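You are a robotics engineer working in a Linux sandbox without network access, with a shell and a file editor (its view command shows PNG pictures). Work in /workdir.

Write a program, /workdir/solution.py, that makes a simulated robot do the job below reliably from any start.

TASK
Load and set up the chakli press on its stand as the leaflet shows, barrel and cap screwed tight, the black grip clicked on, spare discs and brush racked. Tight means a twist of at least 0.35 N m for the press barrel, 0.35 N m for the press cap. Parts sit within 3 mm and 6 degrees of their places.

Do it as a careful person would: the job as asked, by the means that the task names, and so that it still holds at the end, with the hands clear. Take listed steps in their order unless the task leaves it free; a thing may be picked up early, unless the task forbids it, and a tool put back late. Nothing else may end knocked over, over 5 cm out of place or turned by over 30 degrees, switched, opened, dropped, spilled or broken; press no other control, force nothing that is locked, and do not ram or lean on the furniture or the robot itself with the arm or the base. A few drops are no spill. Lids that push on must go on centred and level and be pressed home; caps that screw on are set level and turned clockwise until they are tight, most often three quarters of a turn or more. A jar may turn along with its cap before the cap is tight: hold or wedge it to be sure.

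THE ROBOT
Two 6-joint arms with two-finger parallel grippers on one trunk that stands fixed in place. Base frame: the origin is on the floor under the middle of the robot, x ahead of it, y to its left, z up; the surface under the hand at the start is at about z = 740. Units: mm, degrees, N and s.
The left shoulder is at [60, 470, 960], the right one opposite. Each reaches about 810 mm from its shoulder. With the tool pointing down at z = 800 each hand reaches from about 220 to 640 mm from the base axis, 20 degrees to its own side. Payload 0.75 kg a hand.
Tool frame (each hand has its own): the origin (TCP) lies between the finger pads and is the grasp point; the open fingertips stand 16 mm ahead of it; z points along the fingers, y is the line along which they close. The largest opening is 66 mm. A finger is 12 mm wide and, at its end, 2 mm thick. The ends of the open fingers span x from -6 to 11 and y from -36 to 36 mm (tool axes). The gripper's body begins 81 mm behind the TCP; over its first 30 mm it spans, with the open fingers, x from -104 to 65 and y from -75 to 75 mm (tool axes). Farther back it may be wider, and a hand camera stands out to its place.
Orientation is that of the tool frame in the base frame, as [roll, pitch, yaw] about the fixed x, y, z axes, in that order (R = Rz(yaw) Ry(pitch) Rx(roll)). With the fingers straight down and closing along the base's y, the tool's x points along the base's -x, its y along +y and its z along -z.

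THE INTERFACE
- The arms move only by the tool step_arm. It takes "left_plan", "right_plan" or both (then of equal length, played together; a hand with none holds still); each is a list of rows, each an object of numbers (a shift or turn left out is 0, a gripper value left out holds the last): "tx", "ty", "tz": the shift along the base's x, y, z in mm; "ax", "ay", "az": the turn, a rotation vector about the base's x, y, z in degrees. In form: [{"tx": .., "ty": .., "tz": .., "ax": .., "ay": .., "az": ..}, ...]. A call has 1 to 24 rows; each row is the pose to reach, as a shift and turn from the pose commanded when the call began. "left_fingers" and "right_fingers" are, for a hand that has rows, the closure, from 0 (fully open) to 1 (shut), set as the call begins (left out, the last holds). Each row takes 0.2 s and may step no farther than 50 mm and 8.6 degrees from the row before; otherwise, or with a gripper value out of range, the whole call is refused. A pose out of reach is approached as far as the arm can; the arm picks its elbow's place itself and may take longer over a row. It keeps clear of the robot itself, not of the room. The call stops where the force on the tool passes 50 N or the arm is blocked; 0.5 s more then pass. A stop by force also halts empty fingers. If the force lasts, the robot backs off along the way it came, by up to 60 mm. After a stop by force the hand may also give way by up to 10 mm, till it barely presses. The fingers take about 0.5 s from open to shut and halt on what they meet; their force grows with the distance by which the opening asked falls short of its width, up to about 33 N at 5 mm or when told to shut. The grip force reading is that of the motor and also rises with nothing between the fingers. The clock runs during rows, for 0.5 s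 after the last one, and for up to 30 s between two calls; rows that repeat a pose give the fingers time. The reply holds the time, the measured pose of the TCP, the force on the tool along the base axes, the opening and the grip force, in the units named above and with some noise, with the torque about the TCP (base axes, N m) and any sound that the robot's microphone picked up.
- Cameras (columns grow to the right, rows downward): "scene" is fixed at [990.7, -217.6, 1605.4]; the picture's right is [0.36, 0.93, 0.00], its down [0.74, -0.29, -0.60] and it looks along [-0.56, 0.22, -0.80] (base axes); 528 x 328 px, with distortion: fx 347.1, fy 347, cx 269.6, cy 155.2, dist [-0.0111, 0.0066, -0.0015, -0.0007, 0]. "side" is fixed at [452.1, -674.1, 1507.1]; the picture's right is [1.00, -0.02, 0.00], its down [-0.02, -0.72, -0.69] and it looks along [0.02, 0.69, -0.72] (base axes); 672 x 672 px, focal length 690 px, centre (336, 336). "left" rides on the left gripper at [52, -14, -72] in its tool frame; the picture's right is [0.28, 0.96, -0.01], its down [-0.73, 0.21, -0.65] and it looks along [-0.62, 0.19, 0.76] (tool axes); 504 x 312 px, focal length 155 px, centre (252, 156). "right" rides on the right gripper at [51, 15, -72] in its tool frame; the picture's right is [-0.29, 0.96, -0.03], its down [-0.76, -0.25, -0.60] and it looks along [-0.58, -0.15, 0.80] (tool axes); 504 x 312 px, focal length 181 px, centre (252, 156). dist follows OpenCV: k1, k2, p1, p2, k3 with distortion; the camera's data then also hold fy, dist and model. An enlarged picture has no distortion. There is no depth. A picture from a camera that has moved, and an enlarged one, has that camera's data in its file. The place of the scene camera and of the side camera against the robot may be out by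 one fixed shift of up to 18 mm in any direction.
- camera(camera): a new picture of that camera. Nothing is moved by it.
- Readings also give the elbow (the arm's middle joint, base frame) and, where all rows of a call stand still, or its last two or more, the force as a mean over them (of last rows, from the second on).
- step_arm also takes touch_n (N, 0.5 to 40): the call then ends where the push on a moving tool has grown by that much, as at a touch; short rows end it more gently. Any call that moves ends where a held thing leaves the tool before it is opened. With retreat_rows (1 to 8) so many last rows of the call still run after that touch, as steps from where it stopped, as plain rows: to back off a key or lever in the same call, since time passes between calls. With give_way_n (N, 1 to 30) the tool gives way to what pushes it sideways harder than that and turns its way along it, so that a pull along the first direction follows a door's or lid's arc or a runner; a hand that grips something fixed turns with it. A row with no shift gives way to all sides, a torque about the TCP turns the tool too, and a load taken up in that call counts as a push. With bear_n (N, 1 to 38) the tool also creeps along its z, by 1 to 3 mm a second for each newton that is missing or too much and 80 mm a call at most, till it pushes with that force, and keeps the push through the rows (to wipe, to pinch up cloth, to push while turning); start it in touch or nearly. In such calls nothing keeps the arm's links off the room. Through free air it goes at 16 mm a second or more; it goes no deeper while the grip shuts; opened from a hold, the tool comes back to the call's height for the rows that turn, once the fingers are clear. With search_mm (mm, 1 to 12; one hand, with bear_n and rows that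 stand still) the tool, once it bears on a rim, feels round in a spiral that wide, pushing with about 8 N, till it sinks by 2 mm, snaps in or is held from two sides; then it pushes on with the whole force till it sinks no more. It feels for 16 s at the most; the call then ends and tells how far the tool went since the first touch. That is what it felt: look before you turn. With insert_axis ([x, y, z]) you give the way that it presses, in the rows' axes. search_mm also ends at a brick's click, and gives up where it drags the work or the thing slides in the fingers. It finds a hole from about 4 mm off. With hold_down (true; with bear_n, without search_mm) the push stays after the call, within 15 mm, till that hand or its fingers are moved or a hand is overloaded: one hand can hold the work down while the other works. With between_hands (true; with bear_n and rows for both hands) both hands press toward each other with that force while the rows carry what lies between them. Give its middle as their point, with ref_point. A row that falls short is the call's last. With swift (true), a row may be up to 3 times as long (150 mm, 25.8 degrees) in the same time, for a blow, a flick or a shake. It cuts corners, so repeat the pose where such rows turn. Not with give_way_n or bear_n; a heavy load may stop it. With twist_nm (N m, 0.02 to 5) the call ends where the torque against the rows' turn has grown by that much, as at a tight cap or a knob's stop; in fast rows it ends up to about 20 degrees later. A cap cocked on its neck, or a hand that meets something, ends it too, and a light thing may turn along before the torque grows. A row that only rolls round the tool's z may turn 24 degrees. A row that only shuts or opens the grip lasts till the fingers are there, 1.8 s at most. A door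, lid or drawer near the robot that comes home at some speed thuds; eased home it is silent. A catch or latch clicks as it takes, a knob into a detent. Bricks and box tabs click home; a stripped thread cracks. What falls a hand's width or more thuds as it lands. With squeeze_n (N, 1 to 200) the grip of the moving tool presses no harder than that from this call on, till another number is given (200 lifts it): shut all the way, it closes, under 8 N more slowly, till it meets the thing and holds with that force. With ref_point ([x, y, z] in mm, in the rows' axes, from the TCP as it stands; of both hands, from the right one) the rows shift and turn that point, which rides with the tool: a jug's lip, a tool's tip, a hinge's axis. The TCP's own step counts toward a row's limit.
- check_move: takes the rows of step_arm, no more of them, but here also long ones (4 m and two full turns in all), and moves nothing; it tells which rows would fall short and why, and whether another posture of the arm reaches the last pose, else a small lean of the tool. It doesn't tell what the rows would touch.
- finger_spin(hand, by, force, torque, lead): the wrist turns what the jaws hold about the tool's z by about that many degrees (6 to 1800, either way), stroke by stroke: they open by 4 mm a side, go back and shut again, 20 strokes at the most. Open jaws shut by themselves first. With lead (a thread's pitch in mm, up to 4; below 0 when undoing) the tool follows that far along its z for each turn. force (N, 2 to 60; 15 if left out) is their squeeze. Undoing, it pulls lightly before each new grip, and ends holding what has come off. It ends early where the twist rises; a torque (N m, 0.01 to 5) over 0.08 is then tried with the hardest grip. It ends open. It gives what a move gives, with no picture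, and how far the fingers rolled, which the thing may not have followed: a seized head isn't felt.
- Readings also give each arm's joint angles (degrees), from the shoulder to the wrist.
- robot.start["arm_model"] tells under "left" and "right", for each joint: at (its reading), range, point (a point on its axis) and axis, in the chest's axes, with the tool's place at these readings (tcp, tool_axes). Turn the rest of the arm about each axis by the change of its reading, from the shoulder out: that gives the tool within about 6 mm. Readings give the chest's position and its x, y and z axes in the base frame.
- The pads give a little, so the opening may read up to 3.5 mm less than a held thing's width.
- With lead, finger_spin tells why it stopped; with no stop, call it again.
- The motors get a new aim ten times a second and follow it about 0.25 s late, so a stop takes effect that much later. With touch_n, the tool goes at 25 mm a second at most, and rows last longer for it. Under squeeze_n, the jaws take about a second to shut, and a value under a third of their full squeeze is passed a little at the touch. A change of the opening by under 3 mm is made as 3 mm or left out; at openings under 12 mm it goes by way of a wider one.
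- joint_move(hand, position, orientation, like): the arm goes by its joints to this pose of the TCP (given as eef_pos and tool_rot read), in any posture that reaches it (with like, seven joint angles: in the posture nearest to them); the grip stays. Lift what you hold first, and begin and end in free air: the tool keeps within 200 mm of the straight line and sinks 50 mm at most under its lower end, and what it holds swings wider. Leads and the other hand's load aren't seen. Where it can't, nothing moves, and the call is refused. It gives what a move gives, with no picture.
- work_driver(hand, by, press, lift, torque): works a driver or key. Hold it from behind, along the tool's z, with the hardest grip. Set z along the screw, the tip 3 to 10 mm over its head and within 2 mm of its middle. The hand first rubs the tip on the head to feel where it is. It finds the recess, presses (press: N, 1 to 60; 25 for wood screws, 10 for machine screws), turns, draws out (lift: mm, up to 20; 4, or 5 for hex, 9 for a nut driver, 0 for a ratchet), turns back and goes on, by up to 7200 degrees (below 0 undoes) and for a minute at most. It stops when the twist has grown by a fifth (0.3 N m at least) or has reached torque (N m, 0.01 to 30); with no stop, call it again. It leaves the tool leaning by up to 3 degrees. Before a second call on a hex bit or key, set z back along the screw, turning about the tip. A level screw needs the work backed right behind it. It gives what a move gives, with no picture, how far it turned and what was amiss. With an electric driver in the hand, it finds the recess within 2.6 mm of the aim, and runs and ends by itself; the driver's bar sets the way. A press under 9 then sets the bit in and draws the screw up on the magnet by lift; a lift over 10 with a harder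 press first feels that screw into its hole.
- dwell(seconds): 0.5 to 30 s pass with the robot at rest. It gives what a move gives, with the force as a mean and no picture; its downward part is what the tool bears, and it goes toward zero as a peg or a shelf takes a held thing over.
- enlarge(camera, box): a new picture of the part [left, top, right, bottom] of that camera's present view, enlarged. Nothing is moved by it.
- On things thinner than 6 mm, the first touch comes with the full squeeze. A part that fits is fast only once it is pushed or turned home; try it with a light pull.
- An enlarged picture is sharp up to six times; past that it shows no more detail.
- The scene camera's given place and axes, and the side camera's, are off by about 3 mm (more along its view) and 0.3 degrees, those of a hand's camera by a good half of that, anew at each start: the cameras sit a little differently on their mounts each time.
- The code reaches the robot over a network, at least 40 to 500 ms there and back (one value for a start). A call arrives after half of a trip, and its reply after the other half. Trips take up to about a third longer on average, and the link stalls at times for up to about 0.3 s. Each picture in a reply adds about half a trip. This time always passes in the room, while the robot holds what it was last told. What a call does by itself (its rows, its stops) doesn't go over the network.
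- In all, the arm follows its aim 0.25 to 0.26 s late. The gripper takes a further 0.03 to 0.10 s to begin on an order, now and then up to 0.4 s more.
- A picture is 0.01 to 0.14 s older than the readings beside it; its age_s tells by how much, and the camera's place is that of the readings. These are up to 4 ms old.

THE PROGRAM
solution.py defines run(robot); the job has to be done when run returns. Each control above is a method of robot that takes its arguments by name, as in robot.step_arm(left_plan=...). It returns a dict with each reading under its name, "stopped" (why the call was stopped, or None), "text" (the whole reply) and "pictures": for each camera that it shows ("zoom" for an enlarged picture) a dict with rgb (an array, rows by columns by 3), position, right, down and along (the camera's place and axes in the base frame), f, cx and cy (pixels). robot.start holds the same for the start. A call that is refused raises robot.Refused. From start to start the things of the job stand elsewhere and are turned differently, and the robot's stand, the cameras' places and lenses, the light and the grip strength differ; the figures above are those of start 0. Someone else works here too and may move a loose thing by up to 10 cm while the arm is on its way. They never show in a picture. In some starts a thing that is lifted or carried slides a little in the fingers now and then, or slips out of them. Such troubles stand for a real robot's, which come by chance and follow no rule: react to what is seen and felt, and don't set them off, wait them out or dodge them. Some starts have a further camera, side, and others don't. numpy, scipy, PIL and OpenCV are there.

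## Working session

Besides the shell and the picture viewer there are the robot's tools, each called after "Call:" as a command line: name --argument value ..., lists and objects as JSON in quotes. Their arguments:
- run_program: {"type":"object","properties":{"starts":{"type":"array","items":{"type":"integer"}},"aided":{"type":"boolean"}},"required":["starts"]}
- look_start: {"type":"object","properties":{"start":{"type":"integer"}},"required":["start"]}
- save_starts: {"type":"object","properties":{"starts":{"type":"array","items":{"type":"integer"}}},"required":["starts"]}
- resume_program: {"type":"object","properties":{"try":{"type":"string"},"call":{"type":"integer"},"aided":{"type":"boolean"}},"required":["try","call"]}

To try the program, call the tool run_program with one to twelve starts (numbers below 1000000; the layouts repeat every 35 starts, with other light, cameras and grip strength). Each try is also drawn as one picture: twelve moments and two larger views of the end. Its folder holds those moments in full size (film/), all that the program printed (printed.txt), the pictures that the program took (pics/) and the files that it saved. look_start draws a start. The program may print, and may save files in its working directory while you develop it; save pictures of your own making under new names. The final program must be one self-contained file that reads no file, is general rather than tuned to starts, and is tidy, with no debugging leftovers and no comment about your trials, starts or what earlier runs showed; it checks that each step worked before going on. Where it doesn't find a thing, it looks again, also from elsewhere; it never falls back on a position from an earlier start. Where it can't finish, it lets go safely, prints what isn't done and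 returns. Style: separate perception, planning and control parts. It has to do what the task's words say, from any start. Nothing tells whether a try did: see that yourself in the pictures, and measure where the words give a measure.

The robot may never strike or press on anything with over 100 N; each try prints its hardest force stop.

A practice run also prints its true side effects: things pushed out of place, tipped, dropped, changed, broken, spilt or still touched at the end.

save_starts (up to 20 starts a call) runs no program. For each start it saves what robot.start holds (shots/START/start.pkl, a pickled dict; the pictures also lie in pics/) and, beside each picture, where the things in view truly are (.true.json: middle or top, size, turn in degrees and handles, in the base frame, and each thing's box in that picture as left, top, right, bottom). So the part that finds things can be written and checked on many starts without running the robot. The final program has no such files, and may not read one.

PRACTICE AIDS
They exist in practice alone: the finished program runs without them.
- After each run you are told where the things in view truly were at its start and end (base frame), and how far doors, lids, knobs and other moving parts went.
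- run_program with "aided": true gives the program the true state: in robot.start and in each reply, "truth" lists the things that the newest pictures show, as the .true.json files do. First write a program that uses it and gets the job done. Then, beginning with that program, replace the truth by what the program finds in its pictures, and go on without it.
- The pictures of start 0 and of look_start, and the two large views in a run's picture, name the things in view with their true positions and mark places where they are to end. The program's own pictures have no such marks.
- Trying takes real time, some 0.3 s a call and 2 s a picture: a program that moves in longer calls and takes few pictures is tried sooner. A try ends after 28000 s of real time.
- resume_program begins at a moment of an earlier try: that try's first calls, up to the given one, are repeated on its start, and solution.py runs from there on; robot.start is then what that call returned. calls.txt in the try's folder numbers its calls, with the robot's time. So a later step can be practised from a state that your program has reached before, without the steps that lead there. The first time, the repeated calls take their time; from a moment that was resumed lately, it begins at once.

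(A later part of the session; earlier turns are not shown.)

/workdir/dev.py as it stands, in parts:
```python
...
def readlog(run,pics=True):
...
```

```bash
cd /workdir && ./lg 013_start33 115 | grep -v "settle" | cut -c1-900 | head -120
```

```text
117 see dough 0.8 652 [-0.14 -0.1 0.3] [0.0 -0.3 0.]
117 stand shift [-30. -50. -0.] [] 10.58 0.76
117 drag [-30. -50. -0.] 0.25
122 see stand 0.86 [397] [0. -0.2 0.1 -0.0]
124 see stand 0.87 [326] [0.1 -0.0 -0.2 0.]
128 closed stand gap 52.7 of 56.4 [1.01 0.1 1.1 0.0 0.0 0.0]
129 dragged [2.51 1.7 3.8 0.7 -0.6 -0.3] 57.0
135 see stand 0.84 [506] [-0.3 -0.1 0.6 0.0]
135 stand now [2.39 1.8 0.5 0. 0. -0.3]
135 stand shift [0. 0. 0.] [] 0.86 0.86
135 STEP ring 0.54 left [0. 0. 14.] [0. -0.1 -0.9] False [34. 53. 60. -8. 64. 71.]
139 see ring 0.83 730 [0.0 -0.2 -0.4] [0.2 -0.4 0.3]
141 see ring 0.82 737 [-0.0 0.1 -0.3] [0.2 -0.3 0.0]
141 see ring 0.83 1467 [-0.0 0.0 -0.2] [0.2 -0.4 0.0]
144 closed ring gap 57.7 of 58.41 [0.2 0.3 -0.5 -0.0 -0.0 -0.3]
146 held ring 0.85 707 57.7 [0.2 0.2 0.2] [0.0 -0.3 0.3]
147 see stand 0.86 [223] [0.0 0.8 -0.9 0.0]
149 rim 0 [-0.88 0.4 -3.9] [0.1 0.0 -0.0]
150 down [-0.54 0.3 0.4] [0.0 -0.0 -0.1]
155 see stand 0.88 [255] [-0.2 0.0 0.3 0.0]
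156 see ring 0.8 652 [0.18 -0.2 0.1] [-0.1 -0.4 -0.3]
156 MOUNTED ring [-0.31 -29.9 -6.4] (0.6456125726458798, 0.46312793475085096)
156 STEP star disc 0.67 right [0. 0. 1.2] [0. 0. -1.] False [-48. 30. 107. 0. 44. 2.]
161 see star disc 0.9 290 [0.3 -0.25 -0.5] [0.2 -0.1 -0.1]
163 see star disc 0.88 286 [0.0 -0.0 -0.0] [0.1 -0.1 -0.]
163 see star disc 0.9 574 [0.03 -0.0 -0.0] [0.2 -0.1 -0.0]
167 closed star disc gap 43.7 of 45.32 [-0.7 -0.0 -1.3 0.0 -0.2 -0.0]
169 held star disc 0.87 242 43.7 [-0.0 -0.1 0.2] [0.0 -0.3 0.0]
170 see stand 0.92 [200] [0.4 -0.4 0.0 -0.0]
171 see ring 0.88 252 [0.1 -0.1 0.0] [0.2 -0.3 -0.0]
177 see stand 0.9 [297] [-0.29 0.1 -0.2 -0.0]
178 see star disc 0.89 230 [0.2 0.5 -1.4] [0.1 0.9 0.1]
178 MOUNTED star disc [-0.76 -29.2 -0.9] (1.0003237229165998, 0.00011459347208369784)
178 STEP barrel 4.75 left [0. 0. 34.] [-0.7 0. -0.6] False [-10. 59. 66. 55. 80. -137.]
182 see barrel 0.79 572 [0.1 0.4 0.5] [-0.1 0. -0.2]
184 see barrel 0.73 640 [0.1 -0.3 -0.0] [-0.3 0.0 -0.1]
184 see barrel 0.76 1215 [0.0 -0.3 -0.0] [-0.2 0.0 -0.0]
188 closed barrel gap 46.8 of 47.84 [-1.4 0.3 0.2 0.1 -0.0 0.2]
191 held barrel 0.73 510 46.8 [-0.0 0.1 -0.1] [-0.1 -0.4 -0.1]
192 see stand 0.94 [106] [-0.7 -0.2 0.4 -0.0]
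193 see ring 0.83 152 [-0.0 0.0 -0.1] [-0.6 0.9 0.0]
197 rim 0 [0.14 0.5 -4.7] [-0.0 -0.2 0.0]
198 down [0.63 -0.3 3.8] [-0.2 -0.0 0.3]
203 see stand 0.89 [230] [0.2 -0.0 0.0 0.0]
204 see barrel 0.71 685 [-0.0 0.2 -0.1] [1.2 -0.5 0.0]
204 MOUNTED barrel [0.36 -30.0 5.1] (3.768110001403893, 0.00011459347208369784)
209 see barrel 0.72 645 [0.8 0.6 -0.1] [-0.0 -0.5 -0.0]
211 see barrel 0.75 622 [-0.1 -0.2 -0.1] [-0.0 -0.4 -0.0]
211 see barrel 0.74 1267 [-0.0 -0.1 -0.0] [-0.0 -0.4 -0.0]
214 closed barrel gap 47.4 of 47.84 [0.5 -0.3 0.6 -0.1 -0.0 0.1]
245 turn 10:0.06/-0.1 19:0.05/-0.5 30:0.04/-0.6 39:0.08/-0.6 50:0.07/-0.8 59:0.07/-0.7 70:0.03/-0.9 80:-0.01/-0.9 90:0.05/-1.1 100:0.01/-1.1 110:0.06/-1.6 120:0.01/-1.8 130:0.05/-1.6 140:0.02/-1.6 150:0.08/-1.8 160:0.02/-1.8 170:0.01/-2.0 179:0.07/-2.1 190:0.01/-2.1 200:0.06/-2.1 210:0.01/-2.2 220:0.02/-2.4 230:0.03/-2.2 240:-0.02/-2.7 250:0.02/-2.7 260:0.06/-2.9 270:0.07/-3.0 280:0.04/-3.3 290:0.04/-3.4 300:0.03/-3.4
246 held barrel 0.7 652 47.1 [0.23 -0.2 -2.1] [-0.0 0.4 -0.]
251 see stand 0.88 [243] [0.2 0.5 0. -0.0]
252 see barrel 0.64 645 [-0.1 0.1 0.0] [1.4 -0.5 -0.0]
252 in stand [0.05 -28.9 3.3]
255 see barrel 0.73 645 [0.1 -1.1 0.0] [-0.0 -0.4 -0.0]
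257 see barrel 0.74 627 [0.0 0.1 -0.1] [-0.0 -0.4 -0.0]
257 see barrel 0.69 1270 [0.7 0.3 -0.1] [0.4 -1.9 -0.0]
260 closed barrel gap 47.4 of 47.84 [-0.6 0.7 0.8 -0.3 -0.4 0.0]
291 turn 10:0.04/-0.0 20:0.06/-0.2 30:0.01/-0.1 40:0.06/-0.1 50:0.03/-0.4 60:0.01/-0.4 70:0.01/-0.5 80:0.07/-0.4 90:0.07/-0.4 100:0.07/-0.5 110:0.04/-0.5 120:0.06/-0.7 130:-0.01/-0.7 139:0.08/-0.8 150:0.01/-1.0 160:0.04/-1.0 170:0.01/-1.1 180:0.04/-1.1 190:0.03/-1.1 200:0.09/-1.1 210:0.04/-1.2 220:0.06/-1.4 230:0.02/-1.4 240:0.03/-1.6 250:0.01/-1.8 260:0.04/-1.6 270:-0.01/-1.8 280:0.05/-1.9 290:0.03/-2.0 300:0.05/-2.1
292 held barrel 0.69 655 47.4 [-1.1 -0.2 -1.0] [-0.0 0.2 -0.]
297 see stand 0.89 [227] [0.3 -0.0 -0.1 -0.]
298 see barrel 0.68 592 [-0.0 0.0 0.0] [0.1 -0.2 -0.0]
298 in stand [0.02 -29.5 1.8]
301 see barrel 0.69 622 [0.1 0.1 0.1] [0.2 -0.4 -0.0]
303 see barrel 0.72 602 [-0.2 -0.5 -0.0] [-0.0 -0.4 -0.0]
303 see barrel 0.72 1177 [-0.0 -0.2 -0.0] [0.1 -0.5 -0.0]
306 closed barrel gap 47.1 of 47.84 [-0.6 0.1 0.7 0.0 0.0 0.3]
325 turn 10:0.05/-0.0 20:-0.01/0.1 30:0.04/0.0 40:0.03/-0.1 50:0.10/-0.1 60:0.03/-0.3 70:0.04/-0.3 80:0.06/-0.2 90:0.04/-0.6 100:0.01/-0.6 110:-0.01/-0.6 120:0.03/-0.7 130:0.02/-0.8 140:0.04/-0.8 150:0.10/-0.9 160:0.08/-1.0 167:0.48/-1.1 168:0.63/-1.3
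326 held barrel 0.71 645 47.1 [-0.4 -0.1 -0.4] [-0.1 0.2 -0.]
330 resync False [-0.38 -0.2 -0.0 -0.0 0.0 -0.1]
332 see stand 0.92 [325] [-0.1 0.0 -0.0 0.0]
333 see barrel 0.72 580 [-0.3 0.2 -0.2] [0.0 0.3 -0.0]
333 in stand [-0.47 -30.2 0.7]
333 STEP dough 1.4 left [0. 0. 48.] [-0.17 0. -0.9] False [49. 24. 113. 4. 53. 16.]
338 see dough 0.75 235 [-0.2 -0.3 0.0] [-0.1 -0.2 0.]
340 see dough 0.76 245 [-0.1 0.1 -0.1] [0.0 -0.2 0.]
340 see dough 0.77 480 [-0.0 0.0 -0.1] [0. -0.2 -0.0]
343 closed dough gap 32.5 of 36.25 [0.9 -0.0 0.5 0.0 -0.0 0.1]
345 held dough 0.8 257 32.5 [-0.47 0.3 0.0] [-0.0 -0.1 -0.3]
346 see stand 0.8 [155] [-0.11 -0.0 -0.3 -0.]
347 see barrel 0.71 350 [0.0 -0.5 0.5] [-0.4 -0.3 -0.0]
351 rim 0 [-0.75 1. -4.6] [0.3 0.2 -0.1]
357 see stand 0.89 [307] [-0.2 -0.0 0.3 -0.0]
358 see dough 0.91 240 [-0.2 -0.0 -0.1] [0.0 -0.3 -0.]
358 MOUNTED dough [-1.78 -30.9 1.0] (1.7559871487918088, 0.00011459347208369784)
358 STEP plunger 0.37 left [0. 0. 62.] [0.2 0. -0.9] False [26. 34. 89. -10. 43. 31.]
361 see plunger 0.74 527 [-1.0 -0.0 2.3] [-0. -1.2 -0.0]
363 see plunger 0.75 522 [-0.2 0.2 -0.6] [0.0 -1.7 -0.0]
363 see plunger 0.72 1052 [0.0 0.1 -0.5] [0.0 -1.3 -0.1]
366 closed plunger gap 8.7 of 9.67 [0.0 -0.3 -0.1 0.0 0.1 0.1]
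368 held plunger 0.69 457 8.7 [0.3 0.2 1.0] [-0.3 -1.6 0.0]
369 see stand 0.82 [156] [0.1 0.1 -0.0 -0.0]
370 see barrel 0.74 500 [-0.5 1.1 -0.1] [1.9 1.1 0.0]
372 rim 0 [-0.01 -0.1 -1.9] [-0.0 -0.0 -0.1]
373 rim 0 [0.22 -0.3 -5.0] [-0.0 -0.1 -0.1]
379 see stand 0.85 [183] [-0.1 -0.1 -0.0 0.0]
380 see plunger 0.66 440 [-0.4 0.6 4.2] [0.2 0.3 -0.0]
380 MOUNTED plunger [-0.46 -30.4 67.0] (7.742472076440072, 0.00011459347208369784)
380 STEP wing grip 1.2 left [38. 0. 3.] [-0.14 0. -0.9] False [37. 22. 121. -12. 40. 119.]
383 see wing grip 0.66 727 [-0.1 -0.7 -0.2] [-0.3 -0.5 -0.1]
385 see wing grip 0.64 635 [-0.1 -0.5 -0.1] [-0.6 -0.2 -0.1]
385 see wing grip 0.65 1360 [-0.1 -0.3 0.0] [-0.6 -0.4 -0.1]
389 closed wing grip gap 17.4 of 16.72 [0.4 0.6 0.5 -0.0 -0.1 0.0]
391 held wing grip 0.51 330 17.4 [0.7 0.1 -0.7] [-0.2 0.9 -0.4]
392 see stand 0.93 [192] [0.1 0.0 -0.3 0.0]
393 see barrel 0.75 122 [-0.2 -0.7 -0.0] [-1.4 0.0 0.0]
395 rim 0 [1.17 -1.1 2.2] [-0.1 -0.3 0.2]
396 rim 0 [1.26 -2.1 -0.2] [-0.5 -0.7 -0.1]
398 rim 1 [-0.65 -0.7 -3.5] [0.2 0. 0.0]
399 down [-0.29 -0.5 2.8] [0.0 -0.0 0.1]
401 held wing grip 0.56 285 17.4 [-1.3 -0.1 -7.3] [0.4 -11.4 0.6]
403 held wing grip 0.57 342 17.4 [-0.2 -0.2 0.3] [0.2 0.1 -0.4]
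404 see stand 0.93 [181] [-0.0 0.0 -0.0 -0.0]
405 see barrel 0.74 57 [0.6 0.4 -1.1] [0.0 1.4 0.0]
407 rim 0 [-1.19 0.7 -4.9] [0.1 -0.0 -0.2]
408 down [-0.81 0.9 1.7] [0. -0.1 0.]
413 see stand 0.89 [272] [0.1 0.0 0.5 -0.0]
414 see wing grip 0.69 405 [0.1 0.6 -0.7] [1.7 -0.2 0.7]
414 MOUNTED wing grip [-1.59 -28.8 71.4] (2.0274559216078805, 0.7250551658952199)
```

View /workdir/runs/013_start33/film.png

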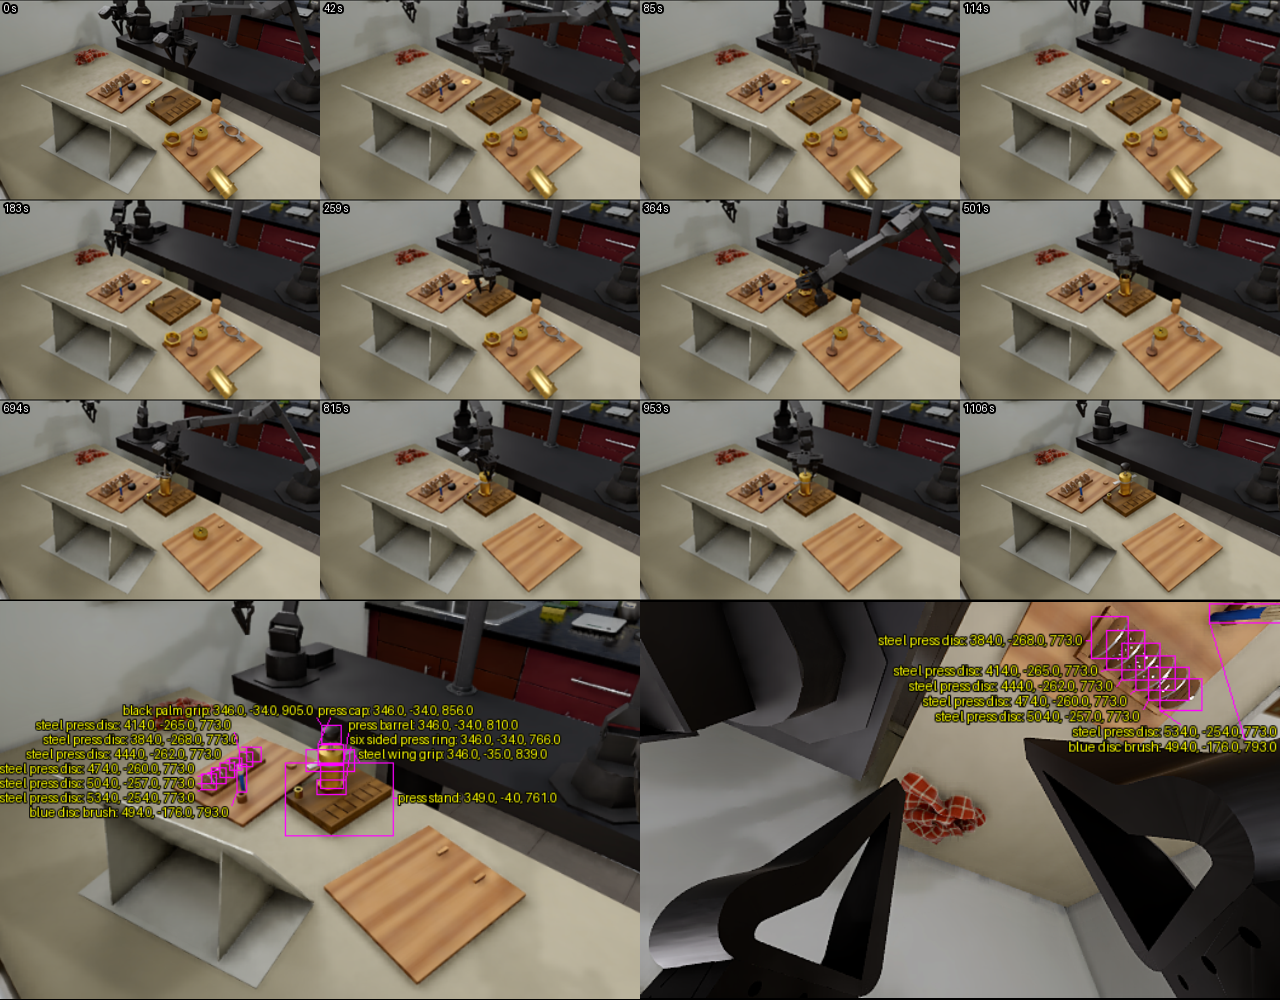

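```bash
cd /workdir && ./lg 013_start33 414 660 | grep -v "settle" | grep -v "see stand" | cut -c1-700 | head -70
```

```text
414 see wing grip 0.69 405 [0.1 0.6 -0.7] [1.7 -0.2 0.7]
414 MOUNTED wing grip [-1.59 -28.8 71.4] (2.0274559216078805, 0.7250551658952199)
414 STEP cap 1.27 left [0. 0. 10.] [0.1 0. -0.9] False [33. 34. 99. -10. 42. 61.]
417 see cap 0.8 587 [-0.24 0.3 0.1] [0.4 -0.6 -0.0]
419 see cap 0.8 570 [0.06 -0.1 -0.2] [0.4 -0.6 -0.0]
419 see cap 0.81 1157 [0.0 -0.0 -0.1] [0.4 -0.6 -0.0]
422 closed cap gap 55.8 of 56.4 [0.38 -0.2 -0.2 0.1 0.0 -0.1]
424 held cap 0.76 552 55.8 [-0.0 0.2 0.2] [-0.0 -0.4 0.0]
426 see plunger 0.77 72 [-0.2 0.2 -0.4] [0.6 0.1 0.]
427 see barrel 0.62 245 [-0.0 1.5 -1.2] [2.0 0.4 -0.1]
431 rim 0 [0.81 0.6 -2.9] [-0.0 -0.0 -0.0]
432 rim 0 [0.88 0.7 -9.3] [0.1 -0. -0.]
434 rim 0 [1.47 -0.7 -0.9] [-0.2 -0.3 -0.0]
435 rim 0 [0.78 -0.4 -4.3] [-0.2 -0.3 -0.0]
436 down [1.04 -1.0 5.8] [-0.3 -0.5 -0.1]
442 see cap 0.81 535 [-0.7 0.1 1.1] [0.1 -0.0 -0.0]
442 MOUNTED cap [-0.27 -30.9 81.7] (7.001676880090871, 0.00011459347208369784)
447 see cap 0.79 517 [0.4 0.2 0.3] [-0.3 0.2 -0.0]
449 see cap 0.81 522 [0.1 0.1 -0.1] [-0.1 0.1 -0.0]
449 see cap 0.81 1042 [0.0 0.0 -0.0] [-0.2 0.2 -0.0]
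452 closed cap gap 55.5 of 56.4 [0.24 -0.3 -0.0 -0.0 0.0 0.0]
483 turn 9:0.09/-0.1 20:0.04/-0.1 30:0.02/-0.2 39:0.05/-0.2 50:0.01/-0.1 60:0.02/-0.2 70:0.03/-0.3 80:0.03/-0.5 90:0.05/-0.6 100:0.02/-0.6 110:0.04/-0.7 120:0.03/-0.9 130:0.03/-0.8 140:0.06/-0.9 150:0.07/-0.9 160:0.05/-1.1 170:0.01/-1.1 180:0.05/-1.2 190:0.07/-1.4 200:0.02/-1.1 210:0.02/-1.3 220:0.04/-1.4 230:0.06/-1.6 240:0.01/-1.5 250:0.01/-1.5 260:0.07/-2.1 270:0.07/-2.2 280:0.07/-2.3 290:0.07/-2.0 300:0.00/-2.2
484 held cap 0.76 550 55.5 [0.3 -0.1 -0.7] [-0.1 -0.0 -0.]
490 see cap 0.78 540 [-0.7 0.1 -0.2] [-0.1 -0.0 0.]
490 in stand [-0.51 -30.1 80.1]
493 see cap 0.8 522 [0.03 0.0 -0.1] [-0.3 0.3 -0.]
495 see cap 0.8 520 [0.41 -0.0 0.1] [-0.0 0.1 -0.0]
495 see cap 0.81 1052 [0.2 -0.0 0.1] [-0.1 0.1 0.0]
498 closed cap gap 55.5 of 56.4 [0.82 -0.4 -0.5 0.1 0.2 0.3]
529 turn 10:0.04/-0.1 20:0.07/-0.1 30:0.08/-0.4 40:0.02/-0.4 50:0.00/-0.6 60:0.02/-0.5 70:0.06/-0.8 80:0.08/-1.0 90:0.01/-1.1 100:0.02/-0.9 110:0.03/-1.3 120:0.05/-1.3 130:0.06/-1.6 140:0.03/-1.4 150:0.04/-1.5 160:0.09/-1.6 170:0.04/-1.6 180:0.03/-1.7 190:0.08/-1.8 200:0.07/-1.8 209:0.04/-2.0 219:0.03/-2.1 230:0.08/-2.3 240:0.03/-2.3 250:0.03/-2.4 260:0.06/-2.4 270:0.03/-2.4 280:-0.01/-2.4 290:0.03/-2.5 300:0.04/-2.7
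530 held cap 0.72 537 55.5 [-0.1 -0.1 -1.0] [-0.1 -0.1 -0.]
536 see cap 0.77 527 [-0.1 -0.0 0.0] [-0.1 0.2 -0.0]
536 in stand [-0.27 -30.1 78.4]
539 see cap 0.8 510 [0.1 0.11 0.1] [-0.0 0.3 -0.0]
541 see cap 0.78 520 [0.0 -0.1 -0.0] [-0.1 0.1 -0.0]
541 see cap 0.8 1037 [0.03 -0.0 -0.0] [-0.1 0.1 -0.0]
545 closed cap gap 55.5 of 56.4 [-0.77 -0.0 0.5 -0.2 -0.1 -0.1]
567 turn 10:0.02/-0.1 20:0.03/0.0 30:0.07/-0.2 40:0.07/-0.2 50:0.07/-0.5 60:0.03/-0.5 70:0.05/-0.8 80:0.08/-0.8 90:0.01/-0.8 100:0.08/-0.7 110:0.08/-1.0 120:0.01/-1.1 130:0.06/-1.3 139:0.03/-1.2 150:0.02/-1.1 160:0.06/-1.3 168:0.41/-1.5 169:0.48/-1.5 171:0.54/-1.6 172:0.60/-1.5 174:0.70/-1.7
568 held cap 0.73 550 55.5 [-0.0 -0.1 -0.6] [0.1 -0.1 -0.]
572 resync False [0.13 0.2 -0.0 0.0 -0.0 -0.0]
575 see cap 0.76 495 [-0. 0.4 0.1] [0.3 -0.4 -0.]
575 in stand [-0.02 -29.9 77.7]
575 STEP black grip 0.8 right [0. 0. 16.] [0.14 0. -0.9] False [-42. 36. 96. 11. 48. -88.]
578 see black grip 0.87 252 [-0.5 -0.4 0.7] [0.3 0.2 -0.0]
580 see black grip 0.86 277 [0.3 0.0 -0.0] [-0.0 -0.2 -0.0]
580 see black grip 0.88 527 [0.1 -0.0 -0.0] [0.0 -0.1 -0.0]
583 closed black grip gap 40.6 of 42.3 [0.3 0.19 0.1 -0.0 0.2 0.2]
585 held black grip 0.76 260 40.6 [0.9 -0.0 -1.1] [-1.0 0.5 0.1]
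587 see plunger 0.73 130 [-1.4 0.3 0.5] [1.2 0.7 -0.0]
589 rim 0 [-0.77 0.6 -2.7] [0.2 0.1 0.0]
590 rim 0 [-0.76 0.2 -6.8] [0.1 0.2 -0.2]
591 down [-1.19 1.1 -0.3] [0.0 -0.2 -0.0]
592 press 3 [-0.69 -0.2 -4.2 -0.4 0.0 0.0] [-0.1 0.4 8.4] 40.6
593 press 6 [-2.39 -0.6 -7.0 -0.4 0.0 -0.1] [3.5 7.4 10.8] 40.3
594 press 10 [-3.22 -0.5 -26.3 -1.9 1.2 0.2] [3.4 6.9 18.6] 39.1
595 press 14 [-5.82 -5.2 -48.6 -2.1 1.7 0.0] [6.5 10.7 19.2] 34.7
596 STOPPED step_arm stopped in row 3 (right hand): the force on the tool passed its limit at 52 N (the readings are from after the stop); the commanded pose is now the measured one
596 MISHAP the right arm was stopped: stopped in row 3 (right hand): the force on the tool passed its limit at 52 N (the readings are from after the stop); the commanded pose is now the measured one
600 resync False [-0.91 -2.4 -4.4 -0.5 0.1 -0.3]
```

```bash
cd /workdir && ./lg 013_start12 115 690 | grep -v "settle" | grep -v " see " | cut -c1-520 | head -110
```

```text
123 closed stand gap 53.1 of 53.94 [-0.1 0.9 -0.5 -0.2 -0.1 0.0]
124 dragged [14.61 -6.5 2.5 0.2 -0.6 -2.1] 53.9
125 dragged [5.14 -3.0 3.3 -0.0 -0.8 -1.3] 55.5
126 dragged [4.72 -2.9 3.1 0.0 -0.8 -1.9] 55.0
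127 dragged [4.32 -2.6 3.0 -0.1 -0.8 -2.1] 55.0
128 dragged [2.89 -1.7 3.3 -0.1 -0.9 -2.4] 55.2
134 stand now [6.35 -2.2 0.4 0. 0. -6.0]
134 stand shift [0. 0. 0.] [] 0.41 0.41
134 STEP ring 0.42 left [0. 0. 14.] [0. -0.1 -0.9] False [21. 37. 91. 4. 45. -21.]
143 closed ring gap 55.0 of 55.87 [0.8 0.2 -0.9 -0.1 0.1 0.1]
145 held ring 0.82 710 55.0 [0.1 0.1 0.0] [-0.0 -0.1 -0.0]
148 rim 0 [1.69 -0.3 -0.0] [-0.4 -0.3 0.0]
149 rim 0 [1.43 -0.1 0.1] [-0.3 -0.3 0.0]
153 rim 1 [0.29 -0.4 0.0] [-0.0 0.0 0.1]
154 rim 1 [0.34 -0.5 -0.1] [-0.1 0.0 0.2]
156 rim 2 [1.74 -0.2 0.4] [-0.1 0.0 -0.0]
157 rim 2 [2.63 -1.0 0.0] [-0.3 -0.2 -0.0]
159 rim 3 [-0.95 0.4 -3.4] [0.1 -0.0 0.]
160 down [-0.85 0.6 0.0] [0.1 0.0 -0.0]
166 MOUNTED ring [-0.43 -29.9 -6.1] (0.9613410806211624, 0.0899473419497152)
166 STEP star disc 0.8 right [0. 0. 1.2] [0. 0. -1.] False [-42. 25. 115. 0. 40. -2.]
176 closed star disc gap 41.8 of 43.34 [-0.5 0.3 -0.1 -0.1 0.0 0.1]
178 held star disc 0.87 242 41.8 [0.1 -0.1 0.3] [0.0 -0.2 -0.1]
193 MOUNTED star disc [-0.64 -29.5 -0.7] (0.9661692213192191, 0.00011459347208369784)
193 STEP barrel 4.4 left [0. 0. 34.] [0.87 0. -0.5] False [1. 29. 112. 46. 35. 99.]
202 closed barrel gap 44.6 of 45.75 [-1.3 0.5 0.0 0.0 -0.0 -0.1]
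205 held barrel 0.72 565 44.6 [-0.0 0.0 -0.0] [-0.1 0.6 0.3]
211 rim 0 [-0.76 -0.3 -1.1] [0.0 0.1 -0.0]
212 rim 0 [-0.12 -0.2 -5.] [-0.0 -0.0 0.0]
213 down [0.47 -0.4 4.4] [-0.4 0.1 0.0]
219 MOUNTED barrel [0.33 -29.8 6.3] (5.051874568014161, 0.00011459347208369784)
229 closed barrel gap 45.0 of 45.75 [0.0 -1.0 -0.4 0.0 -0.0 -0.2]
260 turn 10:0.09/-1.7 20:0.05/-1.7 30:0.02/-1.8 40:0.04/-2.0 50:0.03/-1.9 60:0.01/-2.0 70:0.03/-2.1 80:0.04/-2.5 90:0.01/-2.5 100:0.05/-2.5 109:0.00/-2.6 120:0.07/-2.7 129:0.05/-2.7 140:0.06/-2.7 150:0.03/-2.8 159:0.06/-2.8 170:0.05/-3.0 180:0.06/-3.1 189:0.08/-3.1 200:0.06/-3.2 210:0.04/-2.9 220:0.09/-3.2 230:0.05/-3.4 240:0.06/-3.8 250:0.08/-3.4 259:0.12/-3.8 270:0.04/-3.9 280:0.03/-3.8 290:0.03/-3.8 300:0.04/-3.9
261 held barrel 0.69 657 44.6 [-0.0 -0.0 -2.7] [-0.2 0.7 0.]
267 in stand [0.37 -30.2 3.6]
276 closed barrel gap 45.1 of 45.75 [-0.2 -0.7 -0.6 0.1 0.0 0.0]
307 turn 10:0.09/-0.1 20:0.03/-0.2 30:0.06/-0.5 40:0.02/-0.7 50:-0.01/-0.7 59:0.04/-0.9 69:0.05/-1.0 80:0.07/-1.1 89:0.00/-0.9 99:0.06/-1.1 109:0.04/-1.1 120:0.03/-1.6 130:0.06/-2.3 140:0.05/-2.4 150:0.04/-2.6 160:0.05/-2.7 170:0.08/-2.9 180:0.00/-2.8 190:0.03/-2.9 200:0.03/-3.3 209:0.03/-3.5 219:0.08/-3.5 230:0.04/-3.6 240:0.06/-3.8 250:0.03/-3.8 260:0.04/-3.8 270:0.05/-4.3 280:0.04/-4.3 290:0.06/-4.7 300:0.06/-4.7
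308 held barrel 0.71 655 44.6 [0.0 -0.1 -2.7] [-0.0 0.4 -0.]
314 in stand [0.46 -30.1 2.0]
323 closed barrel gap 45.3 of 45.75 [-0.8 -1.3 -0.1 0.0 -0.1 0.0]
349 turn 10:-0.02/-0.3 20:0.01/-0.1 30:0.05/-0.3 40:0.01/-0.5 50:0.09/-0.6 60:0.05/-0.7 70:0.01/-0.8 80:-0.01/-0.9 90:0.04/-1.1 100:0.01/-1.3 110:0.07/-1.4 119:0.00/-1.6 130:0.05/-1.9 140:0.05/-1.9 149:0.08/-1.8 160:0.00/-1.9 169:0.04/-2.1 180:-0.01/-2.1 190:0.05/-2.2 199:0.14/-2.2 208:0.26/-3.4 210:0.35/-3.5 211:0.52/-3.4 212:0.56/-3.5 214:0.69/-3.6
350 held barrel 0.65 652 44.6 [-1.5 0.0 -3.6] [-0.3 0.6 0.]
354 resync False [-1.06 0.1 -0.1 -0.0 -0.0 0.1]
357 in stand [-0.04 -30.0 0.7]
357 STEP dough 1.52 left [0. 0. 48.] [0.1 0. -0.9] False [6. 39. 84. 1. 47. -4.]
367 closed dough gap 30.4 of 34.68 [-0.5 -0.2 -1.2 -0.0 -0.1 0.1]
370 held dough 0.78 342 30.4 [-1.7 0.1 -2.9] [-0.3 -1.3 -1.0]
374 rim 0 [0.48 -0.1 -1.8] [-0.1 -0.1 0.2]
375 rim 0 [0.17 0.0 -5.3] [-0.1 -0.0 0.2]
382 MOUNTED dough [2.31 -30.1 1.4] (3.749245701889431, 0.00011459665254114654)
382 STEP plunger 0.47 left [0. 0. 62.] [0.2 0. -0.9] False [17. 13. 125. -23. 44. 104.]
390 closed plunger gap 8.2 of 9.25 [-0.2 -0.3 -0.1 -0.1 0.1 -0.0]
393 held plunger 0.68 442 8.2 [0.5 -0.0 0.6] [0.0 -1.4 -0.]
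397 rim 0 [0.03 0.0 -3.1] [0.0 -0.1 -0.]
404 MOUNTED plunger [-1.59 -29.7 65.7] (5.782351968284866, 0.00011459347208369784)
404 STEP wing grip 1.17 left [38. 0. 3.] [-0.1 0. -0.9] False [41. 22. 121. -10. 42. 134.]
412 closed wing grip gap 16.3 of 15.99 [-0.0 -1. -0.4 0.0 0.1 0.0]
414 held wing grip 0.53 332 16.3 [0.2 -0.0 -0.1] [0.1 0.7 -0.3]
418 rim 0 [0.63 -0.1 1.3] [-0.1 0.0 0.2]
419 rim 0 [0.6 -0.44 -0.2] [-0.3 0. 0.2]
421 rim 1 [-0.42 -0.0 -2.8] [-0.1 -0.0 -0.0]
422 rim 1 [-0.02 -0.5 -5.5] [0.0 0.0 -0.1]
423 down [0.3 -0.61 3.2] [-0.3 -0.2 0.2]
425 held wing grip 0.6 302 16.3 [-3.13 -0.3 -3.9] [0.2 -12.2 0.4]
427 held wing grip 0.6 345 16.3 [0.45 0.0 -0.5] [0.0 1.0 0.0]
431 rim 0 [0.36 0.7 -2.8] [-0.0 0.1 0.1]
432 rim 0 [0.41 0.6 -6.5] [-0.0 0.1 0.1]
433 down [0.65 0.5 -0.5] [-0. -0.1 0.2]
439 MOUNTED wing grip [-1.07 -28.2 70.7] (1.7206041368560003, 1.1445356446358932)
439 STEP cap 1.28 left [0. 0. 10.] [0.1 0. -0.9] False [33. 35. 97. -8. 42. 49.]
447 closed cap gap 53.0 of 53.94 [0.5 0.6 0.0 -0.1 0.3 0.0]
449 held cap 0.75 555 53.0 [0.2 0.1 0.1] [0.1 -0.3 -0.0]
454 rim 0 [-0.34 0.7 -4.1] [0.1 0.0 -0.1]
456 rim 0 [-0.21 -0.0 -2.5] [0.0 -0. -0.0]
457 rim 0 [0.19 -0.3 -6.3] [-0.0 -0.0 -0.0]
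458 down [1.09 -0.6 6.0] [-0.3 -0.2 -0.0]
464 MOUNTED cap [-0.14 -29.5 81.9] (6.217604873747677, 0.00011459665254114654)
474 closed cap gap 53.0 of 53.94 [-0.8 -1.0 -0.2 0.1 -0.1 0.1]
505 turn 10:0.06/-0.2 20:0.06/-0.3 29:0.04/-0.3 40:0.06/-0.7 49:0.06/-1.0 60:0.06/-1.0 70:0.04/-1.1 80:0.04/-1.2 90:0.03/-1.3 100:0.01/-1.2 110:0.08/-1.3 120:0.09/-1.5 130:0.04/-1.5 139:0.02/-1.7 150:0.08/-1.7 160:0.05/-1.8 170:0.02/-1.8 180:0.01/-2.0 190:0.07/-2.1 200:0.04/-2.0 210:0.06/-2.1 220:0.09/-2.1 230:0.03/-2.2 239:0.04/-2.5 250:0.11/-2.6 260:0.06/-2.6 270:0.02/-2.6 280:0.10/-2.8 289:0.08/-2.7 300:0.10/-2.8
506 held cap 0.73 550 53.0 [-0. -0.0 -2.1] [0.1 -0.1 -0.]
512 in stand [0.76 -30.6 80.1]
520 closed cap gap 53.0 of 53.94 [-0.7 -0.6 -0.5 0.1 0.0 0.1]
551 turn 9:0.03/-0.1 20:0.06/-0.3 30:0.03/-0.4 40:0.00/-0.6 49:0.06/-0.7 60:0.06/-1.0 70:0.05/-1.2 80:0.05/-1.2 89:0.01/-1.6 100:0.06/-1.8 110:0.05/-1.6 119:0.07/-2.1 130:0.06/-2.1 140:0.07/-2.1 150:0.09/-2.3 160:0.03/-2.1 169:0.09/-2.3 180:0.04/-2.5 190:0.05/-2.7 200:0.02/-2.6 210:0.06/-2.8 220:0.06/-3.0 230:0.05/-3.4 240:0.06/-3.1 250:0.08/-3.7 260:0.06/-3.5 269:0.07/-3.8 280:0.05/-3.8 290:0.05/-4.2 300:0.08/-4.3
552 held cap 0.73 547 53.0 [-0.1 -0.0 -3.0] [0.2 -0.1 0.]
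558 in stand [0.73 -30.7 78.4]
566 closed cap gap 53.0 of 53.94 [-0.0 -0.7 -0.3 0.1 0.1 0.]
591 turn 9:0.07/-0.2 20:0.11/-0.3 30:0.05/-0.2 39:0.06/-0.3 49:0.10/-0.4 60:0.04/-0.8 70:0.08/-1.1 79:0.06/-1.0 90:0.04/-1.5 100:0.01/-1.5 110:0.05/-1.7 119:0.07/-1.9 130:0.03/-1.8 140:0.06/-2.3 150:0.08/-2.3 160:0.09/-2.4 170:0.03/-2.5 180:0.02/-2.6 189:0.13/-2.7 197:0.42/-3.0 199:0.47/-3.1 200:0.51/-3.3 202:0.57/-3.7 204:0.63/-3.8
592 held cap 0.73 540 53.0 [-0.2 -0.0 -3.0] [-0.1 0.3 -0.]
596 resync False [0.02 -0.3 -0.8 0.0 -0.0 -0.1]
599 in stand [0.52 -30.3 77.6]
599 STEP black grip 0.01 right [0. 0. 16.] [0. 0. -1.] False [-39. 36. 93. 0. 50. -28.]
607 closed black grip gap 38.6 of 40.45 [-0.2 0.9 -0.8 0.0 -0.0 -0.1]
609 held black grip 0.75 245 38.6 [-0.1 -0.2 -0.2] [-0.1 -0.0 -0.]
613 rim 0 [-0.77 0.6 -2.5] [0.1 0.0 0.1]
614 rim 0 [-0.76 0.3 -6.3] [-0.0 0.1 0.0]
615 down [-0.91 0.6 -2.4] [0.2 -0.0 -0.0]
616 press 3 [-0.51 -0.4 -2.4 -0.2 0.1 -0.0] [-0.5 -1.4 10.6] 38.6
617 press 6 [-1.61 -1.1 -9.8 -0.4 0.3 0.0] [1.1 3.6 18.5] 38.4
618 press 10 [-4.91 -4.4 -35.0 -2.3 1.5 0.3] [4.4 6.2 16.9] 35.0
619 press 14 [-5.01 -7.1 -46.1 -2.0 1.2 -0.3] [-0.7 0.6 34.1] 32.3
620 STOPPED step_arm stopped in row 3 (right hand): the force on the tool passed its limit at 51 N (the readings are from after the stop); the commanded pose is now the measured one
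620 MISHAP the right arm was stopped: stopped in row 3 (right hand): the force on the tool passed its limit at 51 N (the readings are from after the stop); the commanded pose is now the measured one
624 resync False [-0.82 -1.2 -5.2 -0.8 0.4 -0.0]
```

```bash
cd /workdir && cat tr.py; grep -n -i "heard\|click" runs/013_start33/log.txt runs/013_start12/log.txt | cut -c1-200; python tr.py 013_start33 588 598 grip plunger dough | cut -c1-260; python tr.py 013_start12 612 622 palm plunger dough | cut -c1-260
```

```text
import sys; sys.path.insert(0,'/workdir')
from dev import *
# tr.py RUN from to [name parts...]
run,a,b=sys.argv[1],int(sys.argv[2]),int(sys.argv[3]); i=-1
for n,k,r in readlog(run,False):
    if n=='note': continue
    i+=1
    if not a<=i<=b: continue
    if n in('enlarge','camera'): print(i,*[f"{w}{[int(x) for x in t['centre']]} t{t['tilt']} y{t['yaw']:.0f} z{[int(x) for x in t['foot_top_z']]}" for w in sys.argv[4:] for t in r.get('truth',[]) if w in t['name']])
    else:
        h=k.get('hand') or ('left' if 'left_plan' in k else 'right'); print(i,n[:5],len(k.get(h+'_plan',[])),r[h+'_eef_pos'],'F',r[h+'_ft_force'],'gap',r[h+'_finger_gap'],r[h+'_grasp_force'],{x:round(v,2) for x,v in k.items() if isinstance(v,(int,float))} or '')
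588 step_ 5 [349.3, -35.5, 948.6] F [0.8, 0.4, 2.6] gap 40.6 32.8 
589 step_ 7 [348.6, -35.3, 941.4] F [1.5, 0.3, 2.7] gap 40.6 32.6 
590 step_ 5 [348.6, -35.7, 937.3] F [0.0, 0.4, 2.7] gap 40.6 32.8 
591 step_ 5 [348.1, -34.4, 929.8] F [1.7, 3.8, 7.5] gap 40.6 32.6 
592 step_ 2 [347.4, -34.6, 925.6] F [-0.1, 0.4, 8.4] gap 40.6 32.2 
593 step_ 2 [345.7, -35.1, 922.7] F [3.5, 7.4, 10.8] gap 40.3 32.0 
594 step_ 4 [344.8, -35.0, 903.5] F [3.4, 6.9, 18.6] gap 39.1 28.3 
595 step_ 5 [342.2, -39.7, 881.2] F [6.5, 10.7, 19.2] gap 34.7 32.5 
596 step_ 6 [344.4, -37.2, 881.2] F [-0.4, -0.9, 2.7] gap 34.4 31.8 
597 step_ 1 [344.5, -37.1, 881.6] F [-0.2, 0.4, 3.1] gap 34.4 32.7 
598 step_ 3 [344.7, -37.6, 881.7] F [-0.1, 0.5, -0.2] gap 62.6 0.1 {'right_fingers': 0.06}
612 step_ 5 [336.2, -35.7, 946.3] F [0.8, 1.4, 1.2] gap 38.6 32.7 
613 step_ 7 [336.4, -35.5, 939.8] F [1.1, 0.5, 1.9] gap 38.6 33.6 
614 step_ 5 [336.3, -35.8, 935.9] F [-1.0, -0.5, 0.7] gap 38.6 33.5 
615 step_ 5 [336.4, -35.3, 926.3] F [1.0, 3.3, 7.7] gap 38.6 32.9 
616 step_ 2 [335.8, -35.9, 923.9] F [-0.5, -1.4, 10.6] gap 38.6 33.2 
617 step_ 2 [334.7, -36.5, 916.5] F [1.1, 3.6, 18.5] gap 38.4 32.3 
618 step_ 3 [331.5, -39.7, 891.3] F [4.4, 6.2, 16.9] gap 35.0 31.7 
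619 step_ 5 [331.5, -42.2, 880.2] F [-0.7, 0.6, 34.1] gap 32.3 32.2 
620 step_ 6 [331.2, -41.5, 881.7] F [2.5, 4.9, 5.3] gap 32.3 31.9 
621 step_ 1 [331.3, -41.2, 882.4] F [-1.6, -2.2, 4.0] gap 32.2 31.8 
622 step_ 3 [331.4, -40.8, 881.9] F [3.2, 4.5, 1.0] gap 60.2 0.1 {'right_fingers': 0.08}
```

```bash
cd /workdir && python tr.py 013_start33 330 610 star barrel dough plunger wing cap palm | grep -v "step_\|joint" | awk 'NR%3==1' | cut -c1-330; cat devtail.py
```

```text
332 star[346, -33, 764] t0 y-77 z[763, 766] barrel[346, -34, 810] t0 y32 z[766, 854] dough[278, 199, 767] t0 y-64 z[738, 796] plunger[540, 261, 795] t0 y124 z[751, 839] wing[362, 322, 762] t0 y72 z[759, 765] cap[451, 236, 765] t0 y81 z[751, 779] palm[415, -193, 764] t0 y-125 z[750, 777]
340 star[346, -33, 764] t0 y-77 z[763, 766] barrel[346, -34, 810] t0 y32 z[766, 854] dough[278, 199, 767] t0 y-64 z[738, 796] plunger[540, 261, 795] t0 y124 z[751, 839] wing[362, 322, 762] t0 y72 z[759, 765] cap[451, 236, 765] t0 y81 z[751, 779] palm[415, -193, 764] t0 y-125 z[750, 777]
347 star[346, -33, 764] t0 y-77 z[763, 766] barrel[346, -34, 810] t0 y32 z[766, 854] dough[345, -34, 897] t0 y52 z[868, 927] plunger[540, 261, 795] t0 y124 z[751, 839] wing[362, 322, 762] t0 y72 z[759, 765] cap[451, 236, 765] t0 y81 z[751, 779] palm[415, -193, 764] t0 y-125 z[750, 777]
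361 star[345, -34, 764] t0 y-75 z[763, 766] barrel[346, -34, 810] t0 y33 z[766, 854] dough[345, -35, 795] t0 y51 z[766, 824] plunger[540, 261, 795] t0 y124 z[751, 839] wing[362, 322, 762] t0 y72 z[759, 765] cap[451, 236, 765] t0 y81 z[751, 779] palm[415, -193, 764] t0 y-125 z[750, 777]
369 star[345, -34, 764] t0 y-75 z[763, 766] barrel[346, -34, 810] t0 y33 z[766, 854] dough[345, -35, 795] t0 y51 z[766, 824] plunger[346, -35, 912] t0 y62 z[867, 956] wing[362, 322, 762] t0 y72 z[759, 765] cap[451, 236, 765] t0 y81 z[751, 779] palm[415, -193, 764] t0 y-125 z[750, 777]
380 star[345, -34, 764] t0 y-75 z[763, 766] barrel[346, -34, 810] t0 y33 z[766, 854] dough[345, -35, 795] t0 y51 z[766, 824] plunger[347, -36, 872] t1 y61 z[827, 917] wing[362, 322, 762] t0 y72 z[759, 765] cap[451, 236, 765] t0 y81 z[751, 779] palm[415, -193, 764] t0 y-125 z[750, 777]
391 star[345, -34, 764] t0 y-75 z[763, 766] barrel[346, -34, 810] t0 y33 z[766, 854] dough[345, -35, 795] t0 y51 z[766, 824] plunger[347, -36, 872] t1 y61 z[827, 917] wing[346, -34, 871] t0 y-5 z[868, 874] cap[451, 236, 765] t0 y81 z[751, 779] palm[415, -193, 764] t0 y-125 z[750, 777]
401 star[345, -33, 764] t0 y-75 z[763, 766] barrel[346, -34, 810] t0 y34 z[766, 854] dough[345, -34, 795] t0 y51 z[766, 824] plunger[347, -35, 872] t1 y62 z[827, 917] wing[348, -34, 878] t11 y-5 z[863, 894] cap[451, 236, 765] t0 y81 z[751, 779] palm[415, -193, 764] t0 y-125 z[750, 777]
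405 star[345, -33, 764] t0 y-75 z[763, 766] barrel[346, -34, 810] t0 y34 z[766, 854] dough[345, -34, 795] t0 y51 z[766, 824] plunger[347, -35, 872] t1 y62 z[827, 917] wing[348, -33, 872] t0 y-4 z[869, 875] cap[451, 236, 765] t0 y81 z[751, 779] palm[415, -193, 764] t0 y-125 z[750, 777]
417 star[345, -33, 764] t0 y-75 z[763, 766] barrel[346, -33, 810] t0 y34 z[766, 854] dough[345, -34, 795] t0 y52 z[766, 824] plunger[347, -34, 872] t1 y62 z[827, 917] wing[345, -33, 839] t0 y-5 z[836, 842] cap[451, 236, 765] t0 y81 z[751, 779] palm[415, -193, 764] t0 y-125 z[750, 777]
425 star[345, -33, 764] t0 y-75 z[763, 766] barrel[346, -33, 810] t0 y34 z[766, 854] dough[345, -34, 795] t0 y52 z[766, 824] plunger[347, -34, 872] t1 y62 z[827, 917] wing[345, -33, 839] t0 y-5 z[836, 842] cap[347, -32, 930] t0 y17 z[916, 944] palm[415, -193, 764] t0 y-125 z[750, 777]
441 star[346, -34, 764] t0 y-75 z[763, 766] barrel[346, -35, 810] t0 y34 z[766, 854] dough[345, -35, 795] t0 y52 z[766, 824] plunger[347, -35, 872] t1 y62 z[827, 916] wing[347, -35, 839] t0 y-4 z[836, 842] cap[346, -35, 861] t0 y17 z[846, 875] palm[415, -193, 764] t0 y-125 z[750, 777]
449 star[346, -34, 764] t0 y-75 z[763, 766] barrel[346, -35, 810] t0 y34 z[766, 854] dough[345, -35, 795] t0 y52 z[766, 824] plunger[347, -35, 872] t1 y62 z[827, 916] wing[347, -35, 839] t0 y-4 z[836, 842] cap[346, -35, 861] t0 y17 z[846, 875] palm[415, -193, 764] t0 y-125 z[750, 777]
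490 star[346, -34, 764] t0 y-76 z[763, 766] barrel[346, -34, 810] t0 y33 z[766, 854] dough[345, -35, 795] t0 y51 z[766, 824] plunger[347, -35, 871] t1 y61 z[827, 916] wing[346, -34, 839] t0 y-5 z[836, 842] cap[346, -34, 859] t0 y77 z[845, 873] palm[415, -193, 764] t0 y-125 z[750, 777]
530 star[346, -34, 764] t0 y-77 z[763, 766] barrel[346, -34, 810] t0 y32 z[766, 854] dough[345, -35, 795] t0 y50 z[766, 824] plunger[347, -35, 871] t1 y60 z[827, 916] wing[347, -35, 839] t0 y-6 z[836, 842] cap[346, -34, 857] t0 y138 z[843, 871] palm[415, -193, 764] t0 y-125 z[750, 777]
539 star[346, -34, 764] t0 y-77 z[763, 766] barrel[346, -34, 810] t0 y32 z[766, 854] dough[345, -35, 795] t0 y50 z[766, 824] plunger[347, -35, 871] t1 y60 z[827, 916] wing[347, -34, 839] t0 y-6 z[836, 842] cap[346, -34, 857] t0 y138 z[843, 871] palm[415, -193, 764] t0 y-125 z[750, 777]
574 star[346, -33, 764] t0 y-78 z[763, 766] barrel[346, -34, 810] t0 y25 z[766, 854] dough[345, -35, 795] t0 y49 z[766, 824] plunger[347, -35, 871] t1 y53 z[826, 916] wing[347, -34, 839] t0 y-14 z[836, 842] cap[346, -34, 856] t0 y-36 z[842, 870] palm[415, -193, 764] t0 y-125 z[750, 777]
580 star[346, -33, 764] t0 y-78 z[763, 766] barrel[346, -34, 810] t0 y25 z[766, 854] dough[345, -35, 795] t0 y49 z[766, 824] plunger[347, -35, 871] t1 y53 z[826, 916] wing[347, -34, 839] t0 y-14 z[836, 842] cap[346, -34, 856] t0 y-36 z[842, 870] palm[415, -193, 764] t0 y-125 z[750, 777]
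587 star[346, -33, 764] t0 y-78 z[763, 766] barrel[346, -34, 810] t0 y25 z[766, 854] dough[345, -35, 795] t0 y49 z[766, 824] plunger[347, -35, 871] t1 y53 z[826, 916] wing[347, -34, 839] t0 y-14 z[836, 842] cap[346, -34, 856] t0 y-36 z[842, 870] palm[345, -36, 951] t1 y-87 z[937, 965]
609 star[346, -34, 764] t0 y-77 z[763, 766] barrel[346, -34, 810] t0 y25 z[766, 854] dough[346, -35, 790] t0 y50 z[761, 820] plunger[346, -34, 860] t0 y54 z[815, 904] wing[346, -35, 839] t0 y-13 z[836, 842] cap[346, -34, 856] t0 y-35 z[842, 870] palm[346, -34, 905] t0 y-82 z[891, 918]

# ---- development wrapper
import pickle as _pk, time as _tm, traceback as _tb
np.set_printoptions(precision=2,suppress=True,linewidth=200)
class _Rec:
    def __init__(s,robot):
        s._r=robot; s.start=robot.start; s.Refused=robot.Refused; s.f=open('log.pkl','wb'); s.n=0; s.clock=0; s.truth={}; s.last=robot.start
        s.t=open('log.txt','w'); s.put('start',{},robot.start)
    def put(s,n,k,r):
        r=dict(r)
        if r.get('pictures'): r['pictures']={c:{**p,'rgb':cv2.imencode('.png',np.ascontiguousarray(p['rgb']),[16,1])[1].tobytes()} for c,p in r['pictures'].items()}
        _pk.dump((n,k,r),s.f); s.f.flush()
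    def __getattr__(s,n):
        def f(**k):
            s.n+=1
            try: r=getattr(s._r,n)(**k)
            except s.Refused as e:
                s.put(n,k,{'refused':str(e)}); say('REFUSED',n,str(e)[:200]); raise
            s.put(n,k,r); s.clock=r.get('clock',s.clock); s.last=r
            if r.get('stopped'): say('STOPPED',n,r['stopped'])
            for l in r.get('text','').split('\n'):
                if any(w in l.lower() for w in ('sound','heard','thud','click','crack')): say('SOUND',l[:200])
            return r
        return f
def note(kind,*a): _pk.dump(('note',kind,a),REC.f)
def say(*a): print(f'[{REC.n} {REC.clock:.0f}s cpu{_tm.process_time():.0f}]',*[round(float(x),2) if isinstance(x,(float,np.floating)) else x for x in a],file=REC.t,flush=True)
def show(tag,contours,text=''):
    v=contours[0].view; im=v.rgb.copy()
    for c in contours:
        for u,s in zip(c.pixels,c.support()): cv2.circle(im,tuple((u*16).astype(int)),12,(0,255,0) if s>.4 else (255,0,255),-1,cv2.LINE_AA,4)
    cv2.putText(im,f'{REC.n} {tag} {text}',(3,14),0,.45,(0,255,255),1); os.makedirs('ov',exist_ok=True)
    cv2.imwrite(f'ov/{REC.n:04d}_{tag.replace(" ","_")}.jpg',im[...,::-1],[1,85])
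_run=run
def run(robot):
    global REC
    cv2.setNumThreads(1)
    REC=_Rec(robot)
    try: _run(REC)
    except Exception:
        say(_tb.format_exc()); print('CRASH',_tb.format_exc()[-300:])
    import resource
    say('END mem',resource.getrusage(0).ru_maxrss//1024)
```

```bash
cd /workdir && cat > tx.py <<'E'
import sys; sys.path.insert(0,'/workdir')
from dev import *
run,a,b=sys.argv[1],int(sys.argv[2]),int(sys.argv[3]); i=-1
for n,k,r in readlog(run,False):
    if n=='note': continue
    i+=1
    if a<=i<=b and n not in('enlarge','camera'):
        t=r['text']
        if len(sys.argv)>4: print(i,t)
        elif 'heard' in t or 'sound' in t: print(i,[l for l in t.split('\n') if 'heard' in l or 'sound' in l])
E
python tx.py 013_start33 0 700 | cut -c1-200; python tx.py 013_start12 0 700 | cut -c1-200; python tx.py 013_start33 592 592 all
```

```text
592 clock: 991.4
left_eef_pos: [348.9, 571.6, 998.7]
left_tool_rot: [-178.7, 2.0, -155.6]
left_ft_force: [1.4, 0.0, -3.7]
left_ft_torque: [-0.02, -0.19, 0.02]
left_finger_gap: 65.7
left_grasp_force: 0.1
left_joint angles: [-20.1, -10.0, 0.0, 113.0, 1.2, 74.9, 3.9]
left_elbow: [66.2, 471.8, 1266.0]
right_eef_pos: [347.4, -34.6, 925.6]
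right_tool_rot: [-177.7, 8.5, 177.3]
right_ft_force: [-0.1, 0.4, 8.4]
right_ft_torque: [0.15, -0.07, 0.01]
right_finger_gap: 40.6
right_grasp_force: 32.2
right_joint angles: [59.8, 34.4, 0.0, 65.4, -8.7, 78.5, 64.3]
right_elbow: [170.0, -280.9, 1173.9]
right joints allow a turn about the tool's z of: [110.0, -240.0]
chest position: [-0.2, 0.1, 960.0]
chest axes: [[1.0, 0.0, 0.0001], [0.0, 1.0, 0.0], [-0.0001, 0.0, 1.0]]
```

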